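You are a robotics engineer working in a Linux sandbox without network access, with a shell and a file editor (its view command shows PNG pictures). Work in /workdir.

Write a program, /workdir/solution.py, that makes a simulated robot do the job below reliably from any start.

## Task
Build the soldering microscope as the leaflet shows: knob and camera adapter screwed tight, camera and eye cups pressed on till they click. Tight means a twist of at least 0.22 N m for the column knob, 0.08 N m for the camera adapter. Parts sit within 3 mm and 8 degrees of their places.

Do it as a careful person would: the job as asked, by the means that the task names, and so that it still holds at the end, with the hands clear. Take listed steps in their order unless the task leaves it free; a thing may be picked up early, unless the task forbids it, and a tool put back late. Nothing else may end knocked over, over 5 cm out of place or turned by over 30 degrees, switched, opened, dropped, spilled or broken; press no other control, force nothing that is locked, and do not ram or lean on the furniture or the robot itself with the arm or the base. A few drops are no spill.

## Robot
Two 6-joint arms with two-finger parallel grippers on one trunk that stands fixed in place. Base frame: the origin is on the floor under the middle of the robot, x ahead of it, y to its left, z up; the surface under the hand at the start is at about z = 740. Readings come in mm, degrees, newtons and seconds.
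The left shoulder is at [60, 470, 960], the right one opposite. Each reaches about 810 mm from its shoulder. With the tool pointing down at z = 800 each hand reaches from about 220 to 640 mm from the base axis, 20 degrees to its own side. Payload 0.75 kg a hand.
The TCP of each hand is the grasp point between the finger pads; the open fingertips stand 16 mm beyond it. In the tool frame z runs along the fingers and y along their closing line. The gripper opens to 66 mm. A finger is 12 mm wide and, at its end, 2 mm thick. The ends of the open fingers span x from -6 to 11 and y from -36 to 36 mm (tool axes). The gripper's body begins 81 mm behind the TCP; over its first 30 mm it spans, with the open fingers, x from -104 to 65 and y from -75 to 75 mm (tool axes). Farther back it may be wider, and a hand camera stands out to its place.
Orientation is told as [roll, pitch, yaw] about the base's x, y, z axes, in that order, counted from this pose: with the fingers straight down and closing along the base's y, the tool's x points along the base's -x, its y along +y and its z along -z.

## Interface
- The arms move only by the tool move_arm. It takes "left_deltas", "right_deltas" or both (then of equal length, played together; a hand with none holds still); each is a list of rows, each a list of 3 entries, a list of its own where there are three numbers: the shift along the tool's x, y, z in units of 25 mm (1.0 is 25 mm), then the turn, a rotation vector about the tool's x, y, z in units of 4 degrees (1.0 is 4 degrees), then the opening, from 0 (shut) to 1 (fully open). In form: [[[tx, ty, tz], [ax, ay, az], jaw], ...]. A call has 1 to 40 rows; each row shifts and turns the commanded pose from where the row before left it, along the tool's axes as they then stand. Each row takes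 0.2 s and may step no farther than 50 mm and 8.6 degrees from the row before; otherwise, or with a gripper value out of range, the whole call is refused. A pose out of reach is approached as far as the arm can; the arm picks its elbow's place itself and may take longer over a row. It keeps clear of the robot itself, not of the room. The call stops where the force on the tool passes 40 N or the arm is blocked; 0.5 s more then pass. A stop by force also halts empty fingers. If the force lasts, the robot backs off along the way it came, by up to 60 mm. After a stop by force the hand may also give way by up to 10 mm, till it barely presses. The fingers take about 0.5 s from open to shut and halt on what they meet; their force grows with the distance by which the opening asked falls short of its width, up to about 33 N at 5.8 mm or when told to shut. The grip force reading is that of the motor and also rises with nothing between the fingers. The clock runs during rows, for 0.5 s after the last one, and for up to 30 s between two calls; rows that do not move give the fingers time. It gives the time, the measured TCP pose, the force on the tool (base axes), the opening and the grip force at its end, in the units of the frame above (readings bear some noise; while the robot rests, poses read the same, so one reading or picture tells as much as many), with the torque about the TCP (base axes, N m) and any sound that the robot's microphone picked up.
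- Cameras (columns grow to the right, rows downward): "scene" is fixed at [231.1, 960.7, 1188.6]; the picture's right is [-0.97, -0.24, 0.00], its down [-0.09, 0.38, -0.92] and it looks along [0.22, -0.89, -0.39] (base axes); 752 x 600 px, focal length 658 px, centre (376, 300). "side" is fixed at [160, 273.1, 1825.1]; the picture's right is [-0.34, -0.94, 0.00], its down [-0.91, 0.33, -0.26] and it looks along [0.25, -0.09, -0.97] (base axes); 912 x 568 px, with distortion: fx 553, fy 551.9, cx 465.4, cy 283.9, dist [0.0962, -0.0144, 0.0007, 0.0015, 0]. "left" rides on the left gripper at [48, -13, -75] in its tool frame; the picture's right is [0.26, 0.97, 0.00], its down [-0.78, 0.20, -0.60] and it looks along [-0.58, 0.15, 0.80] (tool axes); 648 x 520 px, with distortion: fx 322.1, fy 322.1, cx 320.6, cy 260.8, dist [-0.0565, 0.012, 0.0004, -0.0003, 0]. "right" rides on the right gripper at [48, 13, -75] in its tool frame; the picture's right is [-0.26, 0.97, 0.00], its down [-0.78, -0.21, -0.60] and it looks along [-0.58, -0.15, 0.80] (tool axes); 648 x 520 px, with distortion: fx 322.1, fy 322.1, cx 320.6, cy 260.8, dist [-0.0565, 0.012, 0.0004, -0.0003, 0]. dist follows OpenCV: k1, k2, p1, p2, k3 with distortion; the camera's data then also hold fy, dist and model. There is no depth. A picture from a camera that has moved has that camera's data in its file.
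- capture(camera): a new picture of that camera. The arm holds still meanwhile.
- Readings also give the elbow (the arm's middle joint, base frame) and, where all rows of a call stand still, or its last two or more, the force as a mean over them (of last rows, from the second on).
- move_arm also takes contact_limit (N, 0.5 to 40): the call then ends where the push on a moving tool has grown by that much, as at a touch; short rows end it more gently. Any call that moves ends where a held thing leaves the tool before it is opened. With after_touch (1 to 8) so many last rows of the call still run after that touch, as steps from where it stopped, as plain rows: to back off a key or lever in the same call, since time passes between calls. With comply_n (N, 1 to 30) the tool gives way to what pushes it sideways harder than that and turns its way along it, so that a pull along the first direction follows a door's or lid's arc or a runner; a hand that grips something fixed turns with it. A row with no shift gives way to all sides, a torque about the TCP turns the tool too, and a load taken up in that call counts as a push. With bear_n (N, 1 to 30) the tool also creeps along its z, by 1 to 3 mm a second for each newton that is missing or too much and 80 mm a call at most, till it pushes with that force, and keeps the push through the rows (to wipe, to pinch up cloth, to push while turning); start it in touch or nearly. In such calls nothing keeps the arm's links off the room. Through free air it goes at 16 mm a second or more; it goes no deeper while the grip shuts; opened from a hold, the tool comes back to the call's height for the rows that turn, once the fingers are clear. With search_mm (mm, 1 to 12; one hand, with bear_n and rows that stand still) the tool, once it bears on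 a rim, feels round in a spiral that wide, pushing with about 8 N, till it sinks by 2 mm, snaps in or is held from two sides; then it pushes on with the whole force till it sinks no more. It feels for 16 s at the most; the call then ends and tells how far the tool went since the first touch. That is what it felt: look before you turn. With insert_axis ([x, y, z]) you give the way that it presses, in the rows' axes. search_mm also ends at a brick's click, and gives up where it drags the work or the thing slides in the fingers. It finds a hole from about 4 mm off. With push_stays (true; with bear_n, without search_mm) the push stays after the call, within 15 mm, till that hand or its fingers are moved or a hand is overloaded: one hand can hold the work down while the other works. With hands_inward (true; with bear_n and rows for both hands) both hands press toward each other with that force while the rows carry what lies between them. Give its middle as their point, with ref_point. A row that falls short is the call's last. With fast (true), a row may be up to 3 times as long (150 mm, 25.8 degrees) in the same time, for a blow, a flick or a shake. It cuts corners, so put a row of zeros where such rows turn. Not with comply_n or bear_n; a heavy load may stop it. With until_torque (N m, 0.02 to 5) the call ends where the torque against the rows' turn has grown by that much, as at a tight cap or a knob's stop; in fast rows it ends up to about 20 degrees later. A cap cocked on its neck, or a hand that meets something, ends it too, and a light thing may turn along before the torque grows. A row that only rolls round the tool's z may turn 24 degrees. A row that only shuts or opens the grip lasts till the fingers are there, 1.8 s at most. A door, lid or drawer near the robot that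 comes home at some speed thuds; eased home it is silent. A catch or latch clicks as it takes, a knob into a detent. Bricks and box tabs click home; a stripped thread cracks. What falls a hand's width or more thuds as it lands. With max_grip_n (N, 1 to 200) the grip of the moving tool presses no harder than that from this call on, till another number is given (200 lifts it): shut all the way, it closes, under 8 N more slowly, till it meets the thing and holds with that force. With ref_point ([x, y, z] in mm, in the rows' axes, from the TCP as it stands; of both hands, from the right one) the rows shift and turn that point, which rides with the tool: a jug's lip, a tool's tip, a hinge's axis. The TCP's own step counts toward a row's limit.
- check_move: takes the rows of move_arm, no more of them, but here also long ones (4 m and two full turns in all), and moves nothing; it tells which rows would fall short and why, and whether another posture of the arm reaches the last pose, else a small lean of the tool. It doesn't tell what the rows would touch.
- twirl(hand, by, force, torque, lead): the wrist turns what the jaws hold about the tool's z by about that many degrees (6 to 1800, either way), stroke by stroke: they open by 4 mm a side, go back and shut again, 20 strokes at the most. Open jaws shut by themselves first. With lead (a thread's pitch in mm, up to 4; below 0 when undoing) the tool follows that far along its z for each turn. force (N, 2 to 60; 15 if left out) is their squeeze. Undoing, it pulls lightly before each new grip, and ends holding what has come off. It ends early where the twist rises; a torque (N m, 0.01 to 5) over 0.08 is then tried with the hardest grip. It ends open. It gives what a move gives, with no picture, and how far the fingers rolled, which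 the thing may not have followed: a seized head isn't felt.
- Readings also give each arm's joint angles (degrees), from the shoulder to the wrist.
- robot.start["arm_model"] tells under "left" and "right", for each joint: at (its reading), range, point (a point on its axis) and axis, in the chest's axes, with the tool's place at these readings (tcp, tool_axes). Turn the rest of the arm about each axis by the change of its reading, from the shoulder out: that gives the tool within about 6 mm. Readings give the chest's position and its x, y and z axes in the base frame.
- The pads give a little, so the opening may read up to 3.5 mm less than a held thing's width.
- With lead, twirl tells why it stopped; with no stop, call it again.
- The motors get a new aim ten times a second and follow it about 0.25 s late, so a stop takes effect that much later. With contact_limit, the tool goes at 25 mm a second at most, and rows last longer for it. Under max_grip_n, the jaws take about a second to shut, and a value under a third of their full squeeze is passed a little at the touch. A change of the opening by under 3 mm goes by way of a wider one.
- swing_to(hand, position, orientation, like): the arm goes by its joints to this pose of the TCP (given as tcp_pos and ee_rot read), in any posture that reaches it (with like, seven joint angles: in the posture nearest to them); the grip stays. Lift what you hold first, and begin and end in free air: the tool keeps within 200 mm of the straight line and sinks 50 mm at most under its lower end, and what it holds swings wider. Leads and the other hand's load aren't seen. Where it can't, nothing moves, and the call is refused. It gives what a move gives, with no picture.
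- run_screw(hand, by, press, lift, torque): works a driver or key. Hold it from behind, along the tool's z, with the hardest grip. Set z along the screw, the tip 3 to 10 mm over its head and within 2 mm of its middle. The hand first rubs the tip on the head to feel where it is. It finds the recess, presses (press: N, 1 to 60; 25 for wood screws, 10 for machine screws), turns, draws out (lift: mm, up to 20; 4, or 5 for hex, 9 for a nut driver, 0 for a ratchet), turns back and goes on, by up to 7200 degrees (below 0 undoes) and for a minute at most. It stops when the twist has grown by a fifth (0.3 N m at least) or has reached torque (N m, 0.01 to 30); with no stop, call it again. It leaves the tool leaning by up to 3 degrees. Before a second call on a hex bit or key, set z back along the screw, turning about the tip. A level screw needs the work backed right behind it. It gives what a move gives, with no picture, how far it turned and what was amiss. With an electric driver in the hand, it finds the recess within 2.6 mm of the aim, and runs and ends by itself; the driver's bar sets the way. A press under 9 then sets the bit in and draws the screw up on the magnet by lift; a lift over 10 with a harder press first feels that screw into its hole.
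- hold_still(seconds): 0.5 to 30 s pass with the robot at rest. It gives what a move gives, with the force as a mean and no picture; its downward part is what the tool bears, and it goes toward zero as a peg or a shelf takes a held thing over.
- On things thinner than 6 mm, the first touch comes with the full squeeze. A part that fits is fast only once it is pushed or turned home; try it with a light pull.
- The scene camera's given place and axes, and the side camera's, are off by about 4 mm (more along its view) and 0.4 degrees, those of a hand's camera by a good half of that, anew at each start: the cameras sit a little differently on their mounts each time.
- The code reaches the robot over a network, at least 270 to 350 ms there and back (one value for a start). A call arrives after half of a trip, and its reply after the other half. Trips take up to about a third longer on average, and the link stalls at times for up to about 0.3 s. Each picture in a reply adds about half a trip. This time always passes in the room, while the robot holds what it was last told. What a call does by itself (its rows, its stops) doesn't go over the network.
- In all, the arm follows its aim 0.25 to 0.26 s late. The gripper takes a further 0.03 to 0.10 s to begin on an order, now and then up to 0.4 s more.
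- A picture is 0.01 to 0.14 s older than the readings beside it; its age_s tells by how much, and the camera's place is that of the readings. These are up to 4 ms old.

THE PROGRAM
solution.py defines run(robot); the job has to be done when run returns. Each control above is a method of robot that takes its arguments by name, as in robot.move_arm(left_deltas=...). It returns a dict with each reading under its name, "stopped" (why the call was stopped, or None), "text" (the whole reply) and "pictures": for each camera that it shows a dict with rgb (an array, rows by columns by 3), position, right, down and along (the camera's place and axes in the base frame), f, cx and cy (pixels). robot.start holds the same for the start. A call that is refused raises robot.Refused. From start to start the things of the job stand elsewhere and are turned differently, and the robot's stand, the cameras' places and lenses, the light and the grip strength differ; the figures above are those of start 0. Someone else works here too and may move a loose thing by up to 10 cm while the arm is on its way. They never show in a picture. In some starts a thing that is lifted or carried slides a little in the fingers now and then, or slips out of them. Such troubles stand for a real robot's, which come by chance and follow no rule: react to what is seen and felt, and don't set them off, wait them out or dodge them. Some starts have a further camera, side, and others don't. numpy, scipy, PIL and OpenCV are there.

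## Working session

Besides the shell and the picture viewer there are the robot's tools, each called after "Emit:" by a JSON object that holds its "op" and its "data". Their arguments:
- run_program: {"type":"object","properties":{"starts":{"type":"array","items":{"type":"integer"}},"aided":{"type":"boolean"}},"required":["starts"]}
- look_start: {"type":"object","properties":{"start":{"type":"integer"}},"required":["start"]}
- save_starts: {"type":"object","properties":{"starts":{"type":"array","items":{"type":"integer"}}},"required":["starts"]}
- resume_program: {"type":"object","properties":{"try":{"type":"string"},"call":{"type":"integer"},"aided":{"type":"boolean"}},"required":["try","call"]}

Start 0 reads:
t: 0.0
left_tcp_pos: [458.1, 333.9, 1018.9]
left_ee_rot: [0.5, 1.2, -0.1]
left_wrist_force: [0.6, -0.3, -0.2]
left_wrist_torque: [-0.01, -0.04, -0.03]
left_opening: 66.0
left_gripper_force: 0.0
left_joint angles: [18.9, 13.1, 0.0, 80.7, -0.1, 87.6, 18.8]
left_elbow: [178.6, 427.7, 1238.4]
right_tcp_pos: [282.4, -57.3, 1063.7]
right_ee_rot: [-1.1, 0.6, -0.2]
right_wrist_force: [0.3, 0.8, -0.4]
right_wrist_torque: [-0.03, 0.01, 0.01]
right_opening: 65.9
right_gripper_force: 0.1
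right_joint angles: [61.7, 24.5, 0.0, 54.9, 0.1, 101.9, 61.8]
right_elbow: [142.4, -313.5, 1206.8]
chest position: [0.0, -0.0, 960.0]
chest axes: [[1.0, 0.0, 0.0], [0.0, 1.0, 0.0], [0.0, 0.0, 1.0]]
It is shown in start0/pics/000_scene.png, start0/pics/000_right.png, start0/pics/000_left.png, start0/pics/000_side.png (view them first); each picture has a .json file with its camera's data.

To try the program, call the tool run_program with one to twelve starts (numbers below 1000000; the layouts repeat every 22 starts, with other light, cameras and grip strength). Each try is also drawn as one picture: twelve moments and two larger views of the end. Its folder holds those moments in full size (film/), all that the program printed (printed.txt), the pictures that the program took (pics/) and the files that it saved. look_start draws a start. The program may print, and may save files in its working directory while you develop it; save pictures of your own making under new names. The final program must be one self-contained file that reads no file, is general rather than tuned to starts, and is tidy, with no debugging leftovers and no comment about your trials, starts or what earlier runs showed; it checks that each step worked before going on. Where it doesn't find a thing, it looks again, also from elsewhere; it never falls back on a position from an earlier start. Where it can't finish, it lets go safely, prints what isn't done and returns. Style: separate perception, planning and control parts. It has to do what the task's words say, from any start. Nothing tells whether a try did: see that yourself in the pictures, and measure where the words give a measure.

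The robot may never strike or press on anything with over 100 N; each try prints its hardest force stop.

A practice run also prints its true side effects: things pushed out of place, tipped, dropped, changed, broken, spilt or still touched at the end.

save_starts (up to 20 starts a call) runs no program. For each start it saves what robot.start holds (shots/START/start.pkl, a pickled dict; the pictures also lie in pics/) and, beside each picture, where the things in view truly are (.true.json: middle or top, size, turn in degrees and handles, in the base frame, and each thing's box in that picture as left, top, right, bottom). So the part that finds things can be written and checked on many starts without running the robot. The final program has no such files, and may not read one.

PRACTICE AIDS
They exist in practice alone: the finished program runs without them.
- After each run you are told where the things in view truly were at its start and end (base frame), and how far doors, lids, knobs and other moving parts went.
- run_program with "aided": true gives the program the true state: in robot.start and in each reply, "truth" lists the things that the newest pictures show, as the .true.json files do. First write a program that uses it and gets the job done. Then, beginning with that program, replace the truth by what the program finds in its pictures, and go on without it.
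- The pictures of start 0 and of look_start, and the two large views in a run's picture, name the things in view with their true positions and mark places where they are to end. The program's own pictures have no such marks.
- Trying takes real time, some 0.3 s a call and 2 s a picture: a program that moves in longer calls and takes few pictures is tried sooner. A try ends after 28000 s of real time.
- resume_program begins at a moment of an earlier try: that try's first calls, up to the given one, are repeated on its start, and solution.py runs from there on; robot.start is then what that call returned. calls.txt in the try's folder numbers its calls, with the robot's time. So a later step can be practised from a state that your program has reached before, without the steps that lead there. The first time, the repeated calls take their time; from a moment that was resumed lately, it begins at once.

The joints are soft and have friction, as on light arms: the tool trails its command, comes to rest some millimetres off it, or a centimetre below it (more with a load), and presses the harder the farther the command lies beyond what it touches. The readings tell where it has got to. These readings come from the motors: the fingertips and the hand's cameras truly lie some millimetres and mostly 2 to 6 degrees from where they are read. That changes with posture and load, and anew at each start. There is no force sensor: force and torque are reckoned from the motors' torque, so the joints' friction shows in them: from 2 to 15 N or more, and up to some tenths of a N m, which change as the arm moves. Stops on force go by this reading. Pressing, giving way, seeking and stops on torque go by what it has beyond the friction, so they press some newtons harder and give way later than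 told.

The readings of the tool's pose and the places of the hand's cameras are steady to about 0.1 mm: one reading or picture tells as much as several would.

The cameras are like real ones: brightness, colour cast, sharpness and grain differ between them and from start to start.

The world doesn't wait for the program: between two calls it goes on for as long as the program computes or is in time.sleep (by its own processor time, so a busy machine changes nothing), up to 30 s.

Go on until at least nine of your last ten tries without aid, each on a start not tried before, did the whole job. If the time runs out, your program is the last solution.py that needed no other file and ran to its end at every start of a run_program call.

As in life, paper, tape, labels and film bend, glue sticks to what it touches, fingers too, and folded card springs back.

```bash
cd /workdir; ls -laR . | head -50; nproc; free -g; python3 -c "import numpy, scipy, cv2, PIL; print(numpy.__version__, scipy.__version__, cv2.__version__, PIL.__version__)"; python3 --version; pip list 2>/dev/null
```

```text
.:
total 16
drwxr-xr-x  4 agent agent 4096 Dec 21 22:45 .
drwxr-xr-x 22 root  root  4096 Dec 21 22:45 ..
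drwxr-xr-x  2 agent agent 4096 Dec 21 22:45 pics
drwxr-xr-x  3 agent agent 4096 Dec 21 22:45 start0

./pics:
total 8
drwxr-xr-x 2 agent agent 4096 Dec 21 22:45 .
drwxr-xr-x 4 agent agent 4096 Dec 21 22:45 ..

./start0:
total 12
drwxr-xr-x 3 agent agent 4096 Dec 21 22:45 .
drwxr-xr-x 4 agent agent 4096 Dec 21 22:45 ..
drwxr-xr-x 2 agent agent 4096 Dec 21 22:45 pics

./start0/pics:
total 2084
drwxr-xr-x 2 agent agent   4096 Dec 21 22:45 .
drwxr-xr-x 3 agent agent   4096 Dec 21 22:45 ..
-rw-r--r-- 1 agent agent    272 Jan  1  1970 000_left.json
-rw-r--r-- 1 agent agent 386909 Jan  1  1970 000_left.png
-rw-r--r-- 1 agent agent    275 Jan  1  1970 000_right.json
-rw-r--r-- 1 agent agent 433483 Jan  1  1970 000_right.png
-rw-r--r-- 1 agent agent    194 Jan  1  1970 000_scene.json
-rw-r--r-- 1 agent agent 602949 Jan  1  1970 000_scene.png
-rw-r--r-- 1 agent agent    275 Jan  1  1970 000_side.json
-rw-r--r-- 1 agent agent 677905 Jan  1  1970 000_side.png
2
               total        used        free      shared  buff/cache   available
Mem:               3           0           3           0           0           3
Swap:              0           0           0
2.3.5 1.16.1 4.12.0 12.3.0
Python 3.13.15
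```

View /workdir/start0/pics/000_scene.png

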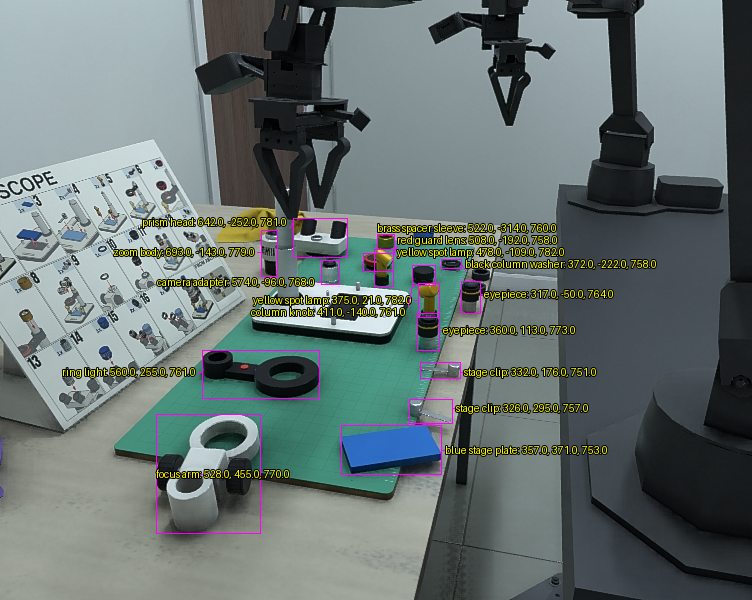

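View /workdir/start0/pics/000_right.png

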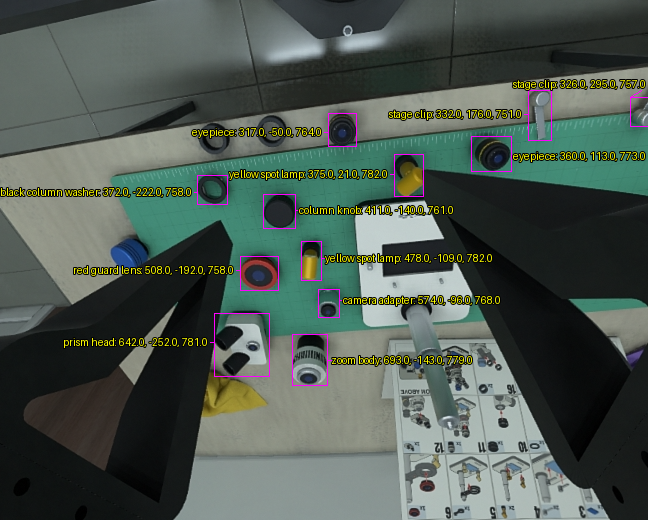

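View /workdir/start0/pics/000_left.png

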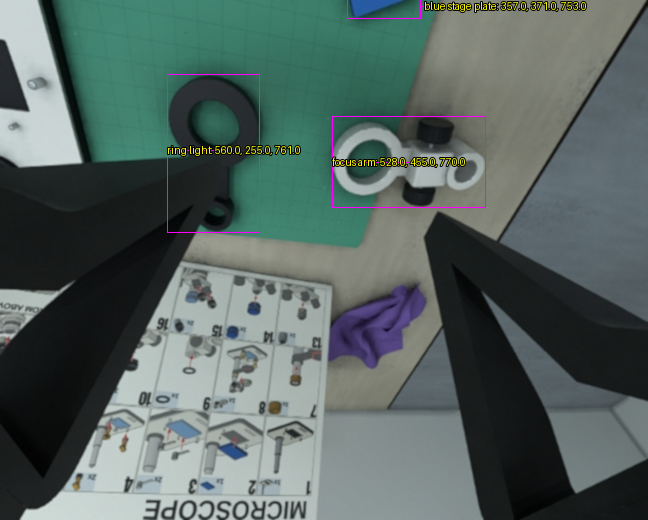

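View /workdir/start0/pics/000_side.png

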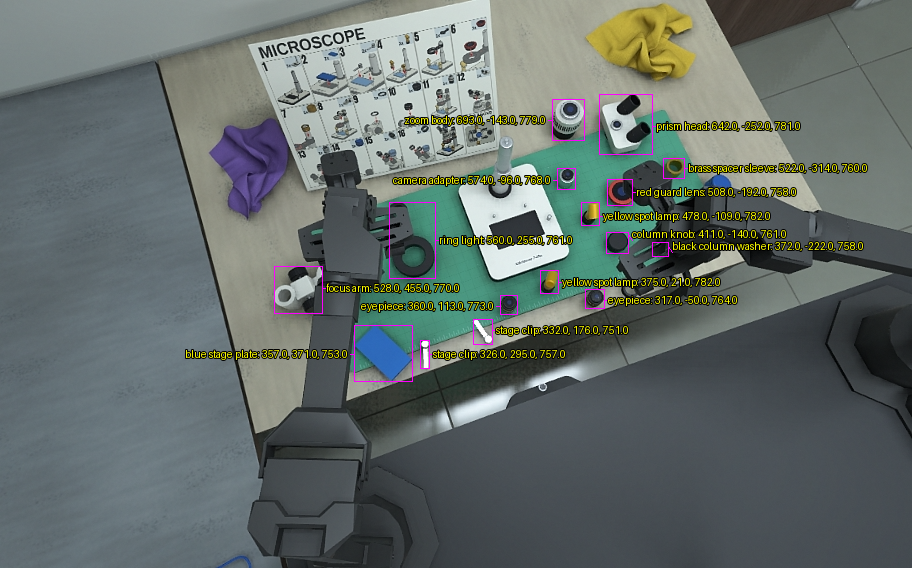

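Emit:
{"op": "save_starts", "data": {"starts": [0,1,2,3,4,5,6,7,8,9,10,11,12,13,14,15,16,17,18,19]}}

```text
shots/0: start.pkl, pics/000_scene.true.json, pics/000_right.true.json, pics/000_left.true.json, pics/000_side.true.json
shots/1: start.pkl, pics/000_scene.true.json, pics/000_right.true.json, pics/000_left.true.json, pics/000_side.true.json
shots/2: start.pkl, pics/000_scene.true.json, pics/000_right.true.json, pics/000_left.true.json, pics/000_side.true.json
shots/3: start.pkl, pics/000_scene.true.json, pics/000_right.true.json, pics/000_left.true.json, pics/000_side.true.json
shots/4: start.pkl, pics/000_scene.true.json, pics/000_right.true.json, pics/000_left.true.json, pics/000_side.true.json
shots/5: start.pkl, pics/000_scene.true.json, pics/000_right.true.json, pics/000_left.true.json, pics/000_side.true.json
shots/6: start.pkl, pics/000_scene.true.json, pics/000_right.true.json, pics/000_left.true.json, pics/000_side.true.json
shots/7: start.pkl, pics/000_scene.true.json, pics/000_right.true.json, pics/000_left.true.json, pics/000_side.true.json
shots/8: start.pkl, pics/000_scene.true.json, pics/000_right.true.json, pics/000_left.true.json, pics/000_side.true.json
shots/9: start.pkl, pics/000_scene.true.json, pics/000_right.true.json, pics/000_left.true.json, pics/000_side.true.json
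shots/10: start.pkl, pics/000_scene.true.json, pics/000_right.true.json, pics/000_left.true.json, pics/000_side.true.json
shots/11: start.pkl, pics/000_scene.true.json, pics/000_right.true.json, pics/000_left.true.json, pics/000_side.true.json
shots/12: start.pkl, pics/000_scene.true.json, pics/000_right.true.json, pics/000_left.true.json, pics/000_side.true.json
shots/13: start.pkl, pics/000_scene.true.json, pics/000_right.true.json, pics/000_left.true.json, pics/000_side.true.json
shots/14: start.pkl, pics/000_scene.true.json, pics/000_right.true.json, pics/000_left.true.json, pics/000_side.true.json
shots/15: start.pkl, pics/000_scene.true.json, pics/000_right.true.json, pics/000_left.true.json, pics/000_side.true.json
shots/16: start.pkl, pics/000_scene.true.json, pics/000_right.true.json, pics/000_left.true.json, pics/000_side.true.json
shots/17: start.pkl, pics/000_scene.true.json, pics/000_right.true.json, pics/000_left.true.json, pics/000_side.true.json
shots/18: start.pkl, pics/000_scene.true.json, pics/000_right.true.json, pics/000_left.true.json, pics/000_side.true.json
shots/19: start.pkl, pics/000_scene.true.json, pics/000_right.true.json, pics/000_left.true.json, pics/000_side.true.json
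```

```bash
cd /workdir; cat start0/pics/*.json; ls shots shots/0 shots/0/pics
```

```text
{"position": [411.8, 320.7, 1095.0], "right": [-0.2531, 0.9673, 0.0151], "down": [0.7897, 0.1976, 0.5807], "along": [0.5588, 0.1589, -0.8139], "f": 322.1, "cx": 320.6, "cy": 260.8, "fy": 322.1, "dist": [-0.0565, 0.012, 0.0004, -0.0003, 0], "model": "radial", "age_s": 0.1}{"position": [235.9, -42.9, 1138.2], "right": [0.2595, 0.9655, -0.0218], "down": [0.7823, -0.197, 0.5909], "along": [0.5663, -0.1704, -0.8064], "f": 322.1, "cx": 320.6, "cy": 260.8, "fy": 322.1, "dist": [-0.0565, 0.012, 0.0004, -0.0003, 0], "model": "radial", "age_s": 0.103}{"position": [231.1, 960.7, 1188.6], "right": [-0.971, -0.239, 0.0], "down": [-0.094, 0.3818, -0.9194], "along": [0.2198, -0.8928, -0.3932], "f": 658.4, "cx": 376.0, "cy": 300.0, "age_s": 0.108}{"position": [160.0, 273.1, 1825.1], "right": [-0.3371, -0.9415, 0.0], "down": [-0.9086, 0.3254, -0.2619], "along": [0.2466, -0.0883, -0.9651], "f": 553.0, "cx": 465.4, "cy": 283.9, "fy": 551.9, "dist": [0.0962, -0.0144, 0.0007, 0.0015, 0], "model": "radial", "age_s": 0.109}shots:
0
1
10
11
12
13
14
15
16
17
18
19
2
3
4
5
6
7
8
9

shots/0:
pics
start.pkl

shots/0/pics:
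000_left.json
000_left.png
000_left.true.json
000_right.json
000_right.png
000_right.true.json
000_scene.json
000_scene.png
000_scene.true.json
000_side.json
000_side.png
000_side.true.json
```

Emit:
{"op": "save_starts", "data": {"starts": [20,21,22,23]}}

```text
shots/20: start.pkl, pics/000_scene.true.json, pics/000_right.true.json, pics/000_left.true.json, pics/000_side.true.json
shots/21: start.pkl, pics/000_scene.true.json, pics/000_right.true.json, pics/000_left.true.json, pics/000_side.true.json
shots/22: start.pkl, pics/000_scene.true.json, pics/000_right.true.json, pics/000_left.true.json, pics/000_side.true.json
shots/23: start.pkl, pics/000_scene.true.json, pics/000_right.true.json, pics/000_left.true.json, pics/000_side.true.json
```

```bash
cd /workdir; cat shots/0/pics/000_side.true.json; echo; python3 -c "
import pickle,pprint
s=pickle.load(open('shots/0/start.pkl','rb'))
for k,v in s.items():
    if k=='pictures':
        for c,p in v.items(): print(c,{a:(b if a!='rgb' else b.shape) for a,b in p.items()})
    else: print(k,':',v)
"
```

```text
{"time_s": 0.0, "things": [{"name": "blue stage plate", "centre": [357.0, 371.0, 753.0], "size": [100.0, 56.0, 9.0], "yaw": 28.0, "tilt": 0, "foot_top_z": [749.0, 758.0], "box": [354, 325, 412, 381]}, {"name": "stage clip", "centre": [332.0, 176.0, 751.0], "size": [16.0, 54.0, 17.0], "yaw": 105.0, "tilt": 6, "foot_top_z": [740.0, 763.0], "box": [473, 319, 492, 344]}, {"name": "stage clip", "centre": [326.0, 295.0, 757.0], "size": [16.0, 54.0, 17.0], "yaw": -107.0, "tilt": 0, "foot_top_z": [749.0, 766.0], "box": [420, 340, 429, 368]}, {"name": "yellow spot lamp", "centre": [375.0, 21.0, 782.0], "size": [35.0, 26.0, 66.0], "yaw": -38.0, "tilt": 0, "foot_top_z": [749.0, 815.0], "box": [540, 270, 558, 293]}, {"name":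 "yellow spot lamp", "centre": [478.0, -109.0, 782.0], "size": [35.0, 26.0, 66.0], "yaw": 167.0, "tilt": 0, "foot_top_z": [749.0, 815.0], "box": [581, 202, 599, 225]}, {"name": "ring light", "centre": [560.0, 255.0, 761.0], "size": [84.0, 158.0, 24.0], "yaw": -90.0, "tilt": 0, "foot_top_z": [749.0, 773.0], "box": [389, 202, 435, 278]}, {"name": "red guard lens", "centre": [508.0, -192.0, 758.0], "size": [56.0, 56.0, 19.0], "yaw": -90.0, "tilt": 0, "foot_top_z": [749.0, 768.0], "box": [607, 179, 632, 205]}, {"name": "brass spacer sleeve", "centre": [522.0, -314.0, 760.0], "size": [36.0, 34.0, 22.0], "yaw": 173.0, "tilt": 0, "foot_top_z": [749.0, 771.0], "box": [663, 158, 684, 178]}, {"name": "focus arm", "centre": [528.0, 455.0, 770.0], "size": [88.0, 154.0, 44.0], "yaw": 8.0, "tilt": 6, "foot_top_z": [739.0, 800.0], "box": [274, 266, 322, 313]}, {"name": "black column washer", "centre": [372.0, -222.0, 758.0], "size": [38.0, 36.0, 4.0], "yaw": -90.0, "tilt": 0, "foot_top_z": [756.0, 760.0], "box": [652, 242, 668, 256]}, {"name": "zoom body", "centre": [693.0, -143.0, 779.0], "size": [58.0, 58.0, 78.0], "yaw": -169.0, "tilt": 0, "foot_top_z": [740.0, 818.0], "box": [552, 99, 584, 140]}, {"name": "prism head", "centre": [642.0, -252.0, 781.0], "size": [104.0, 73.0, 64.0], "yaw": -5.0, "tilt": 0, "foot_top_z": [749.0, 813.0], "box": [599, 94, 652, 154]}, {"name": "eyepiece", "centre": [360.0, 113.0, 773.0], "size": [30.0, 30.0, 49.0], "yaw": 1.0, "tilt": 0, "foot_top_z": [749.0, 798.0], "box": [500, 295, 517, 314]}, {"name": "eyepiece", "centre": [317.0, -50.0, 764.0], "size": [30.0, 30.0, 49.0], "yaw": -147.0, "tilt": 0, "foot_top_z": [740.0, 789.0], "box": [585, 289, 604, 308]}, {"name": "column knob", "centre": [411.0, -140.0, 761.0], "size": [40.0, 40.0, 24.0], "yaw": -156.0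, "tilt": 0, "foot_top_z": [749.0, 773.0], "box": [606, 232, 628, 253]}, {"name": "camera adapter", "centre": [574.0, -96.0, 768.0], "size": [32.0, 32.0, 38.0], "yaw": -129.0, "tilt": 0, "foot_top_z": [749.0, 787.0], "box": [557, 168, 575, 189]}]}
stopped : None
text : t: 0.0
left_tcp_pos: [458.1, 333.9, 1018.9]
left_ee_rot: [0.5, 1.2, -0.1]
left_wrist_force: [0.6, -0.3, -0.2]
left_wrist_torque: [-0.01, -0.04, -0.03]
left_opening: 66.0
left_gripper_force: 0.0
left_joint angles: [18.9, 13.1, 0.0, 80.7, -0.1, 87.6, 18.8]
left_elbow: [178.6, 427.7, 1238.4]
right_tcp_pos: [282.4, -57.3, 1063.7]
right_ee_rot: [-1.1, 0.6, -0.2]
right_wrist_force: [0.3, 0.8, -0.4]
right_wrist_torque: [-0.03, 0.01, 0.01]
right_opening: 65.9
right_gripper_force: 0.1
right_joint angles: [61.7, 24.5, 0.0, 54.9, 0.1, 101.9, 61.8]
right_elbow: [142.4, -313.5, 1206.8]
chest position: [0.0, -0.0, 960.0]
chest axes: [[1.0, 0.0, 0.0], [0.0, 1.0, 0.0], [0.0, 0.0, 1.0]]
t : 0.0
left_tcp_pos : [458.1, 333.9, 1018.9]
left_ee_rot : [0.5, 1.2, -0.1]
left_wrist_force : [0.6, -0.3, -0.2]
left_wrist_torque : [-0.01, -0.04, -0.03]
left_opening : 66.0
left_gripper_force : 0.0
left_joint angles : [18.9, 13.1, 0.0, 80.7, -0.1, 87.6, 18.8]
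left_elbow : [178.6, 427.7, 1238.4]
right_tcp_pos : [282.4, -57.3, 1063.7]
right_ee_rot : [-1.1, 0.6, -0.2]
right_wrist_force : [0.3, 0.8, -0.4]
right_wrist_torque : [-0.03, 0.01, 0.01]
right_opening : 65.9
right_gripper_force : 0.1
right_joint angles : [61.7, 24.5, 0.0, 54.9, 0.1, 101.9, 61.8]
right_elbow : [142.4, -313.5, 1206.8]
chest position : [0.0, -0.0, 960.0]
chest axes : [[1.0, 0.0, 0.0], [0.0, 1.0, 0.0], [0.0, 0.0, 1.0]]
scene {'position': array([ 231.1,  960.7, 1188.6]), 'right': array([-0.971, -0.239,  0.   ]), 'down': array([-0.094 ,  0.3818, -0.9194]), 'along': array([ 0.2198, -0.8928, -0.3932]), 'f': 658.4, 'cx': 376.0, 'cy': 300.0, 'age_s': 0.108, 'rgb': (600, 752, 3)}
right {'position': array([ 235.9,  -42.9, 1138.2]), 'right': array([ 0.2595,  0.9655, -0.0218]), 'down': array([ 0.7823, -0.197 ,  0.5909]), 'along': array([ 0.5663, -0.1704, -0.8064]), 'f': 322.1, 'cx': 320.6, 'cy': 260.8, 'fy': 322.1, 'dist': array([-0.0565,  0.012 ,  0.0004, -0.0003,  0.    ]), 'model': 'radial', 'age_s': 0.103, 'rgb': (520, 648, 3)}
left {'position': array([ 411.8,  320.7, 1095. ]), 'right': array([-0.2531,  0.9673,  0.0151]), 'down': array([0.7897, 0.1976, 0.5807]), 'along': array([ 0.5588,  0.1589, -0.8139]), 'f': 322.1, 'cx': 320.6, 'cy': 260.8, 'fy': 322.1, 'dist': array([-0.0565,  0.012 ,  0.0004, -0.0003,  0.    ]), 'model': 'radial', 'age_s': 0.1, 'rgb': (520, 648, 3)}
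side {'position': array([ 160. ,  273.1, 1825.1]), 'right': array([-0.3371, -0.9415,  0.    ]), 'down': array([-0.9086,  0.3254, -0.2619]), 'along': array([ 0.2466, -0.0883, -0.9651]), 'f': 553.0, 'cx': 465.4, 'cy': 283.9, 'fy': 551.9, 'dist': array([ 0.0962, -0.0144,  0.0007,  0.0015,  0.    ]), 'model': 'radial', 'age_s': 0.109, 'rgb': (568, 912, 3)}
arm_model : {'left': {'at': [18.94, 13.14, 0.01, 80.68, -0.08, 87.56, 18.77], 'range': [[-175.0, 175.0], [-104.0, 70.0], [0.0, 0.0], [2.0, 178.0], [-175.0, 175.0], [-105.0, 126.0], [-175.0, 175.0]], 'point': [[60.0, 470.0, -48.0], [60.0, 470.0, 0.0], [60.0, 470.0, 0.0], [179.3, 429.0, 278.6], [368.1, 364.3, 265.3], [462.5, 331.9, 258.6], [460.1, 332.8, 153.9]], 'axis': [[0.0, 0.0, -1.0], [0.3246, 0.9459, 0.0], [0.0, 0.0, 0.0], [0.3246, 0.9459, 0.0], [-0.9438, 0.3239, 0.0666], [0.3247, 0.9458, 0.0014], [0.0222, -0.0091, 0.9997]], 'slides': [False, False, False, False, False, False, False], 'tcp': [458.1, 333.7, 59.0], 'tool_axes': [[-0.9998, 0.0022, 0.0215], [0.0024, 1.0, 0.009], [-0.0214, 0.0091, -0.9997]]}, 'right': {'at': [61.66, 24.5, 0.0, 54.94, 0.08, 101.87, 61.82], 'range': [[-175.0, 175.0], [-104.0, 70.0], [0.0, 0.0], [2.0, 178.0], [-175.0, 175.0], [-105.0, 126.0], [-175.0, 175.0]], 'point': [[60.0, -470.0, -48.1], [60.0, -470.0, 0.0], [60.0, -470.0, 0.0], [144.8, -312.8, 248.3], [238.1, -139.7, 284.9], [284.8, -53.2, 303.3], [283.5, -55.3, 198.6]], 'axis': [[0.0, 0.0, 1.0], [-0.8802, 0.4747, 0.0], [0.0, 0.0, 0.0], [-0.8802, 0.4747, 0.0], [0.4666, 0.8652, 0.1833], [-0.8803, 0.4745, 0.0014], [-0.012, -0.0194, -0.9997]], 'slides': [False, False, False, False, False, False, False], 'tcp': [282.4, -57.1, 103.6], 'tool_axes': [[-0.9999, 0.0034, 0.0112], [0.0032, 0.9998, -0.0195], [-0.0113, -0.0194, -0.9997]]}}
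```

```bash
cd /workdir; mkdir -p dev view; cat > dev/mont.py <<'E'
import sys, cv2, numpy as np
def mont(files, out, cols=3, scale=1.0, size=None):
    ims=[cv2.imread(f) if isinstance(f,str) else f for f in files]
    ims=[i for i in ims if i is not None]
    if size is None:
        w=int(max(i.shape[1] for i in ims)*scale); h=int(max(i.shape[0] for i in ims)*scale)
    else: w,h=size
    rows=(len(ims)+cols-1)//cols
    M=np.zeros((rows*h,cols*w,3),np.uint8)
    for k,i in enumerate(ims):
        s=min(w/i.shape[1],h/i.shape[0])
        j=cv2.resize(i,(int(i.shape[1]*s),int(i.shape[0]*s)),interpolation=cv2.INTER_AREA if s<1 else cv2.INTER_CUBIC)
        M[(k//cols)*h:(k//cols)*h+j.shape[0],(k%cols)*w:(k%cols)*w+j.shape[1]]=j
    cv2.imwrite(out,M)
if __name__=='__main__':
    mont(sys.argv[4:],sys.argv[1],int(sys.argv[2]),float(sys.argv[3]))
E
python3 dev/mont.py view/a.png 3 0.7 shots/{0,1,2,3,4,5,6,7,8}/pics/000_side.png
python3 - <<'E'
import json,glob,collections,pickle
for s in range(24):
    th={}
    for c in ['scene','side','left','right']:
        try: d=json.load(open(f'/workdir/shots/{s}/pics/000_{c}.true.json'))
        except: print('no',s,c); continue
        for t in d['things']: th[(t['name'],tuple(t['centre']))]=t
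    print(s,len(th), dict(collections.Counter(k[0] for k in th)) if s<3 else '')
E
```

```text
0 16 {'blue stage plate': 1, 'stage clip': 2, 'yellow spot lamp': 2, 'ring light': 1, 'red guard lens': 1, 'brass spacer sleeve': 1, 'focus arm': 1, 'black column washer': 1, 'zoom body': 1, 'prism head': 1, 'eyepiece': 2, 'column knob': 1, 'camera adapter': 1}
1 16 {'blue stage plate': 1, 'stage clip': 2, 'yellow spot lamp': 2, 'ring light': 1, 'red guard lens': 1, 'brass spacer sleeve': 1, 'focus arm': 1, 'black column washer': 1, 'zoom body': 1, 'prism head': 1, 'eyepiece': 2, 'column knob': 1, 'camera adapter': 1}
2 16 {'blue stage plate': 1, 'stage clip': 2, 'yellow spot lamp': 2, 'ring light': 1, 'red guard lens': 1, 'brass spacer sleeve': 1, 'focus arm': 1, 'black column washer': 1, 'zoom body': 1, 'prism head': 1, 'eyepiece': 2, 'column knob': 1, 'camera adapter': 1}
3 16 
4 16 
5 16 
6 16 
7 16 
8 16 
9 16 
10 16 
11 16 
12 16 
13 16 
14 16 
15 16 
16 16 
17 16 
18 16 
19 16 
20 16 
21 16 
22 16 
23 16 
```

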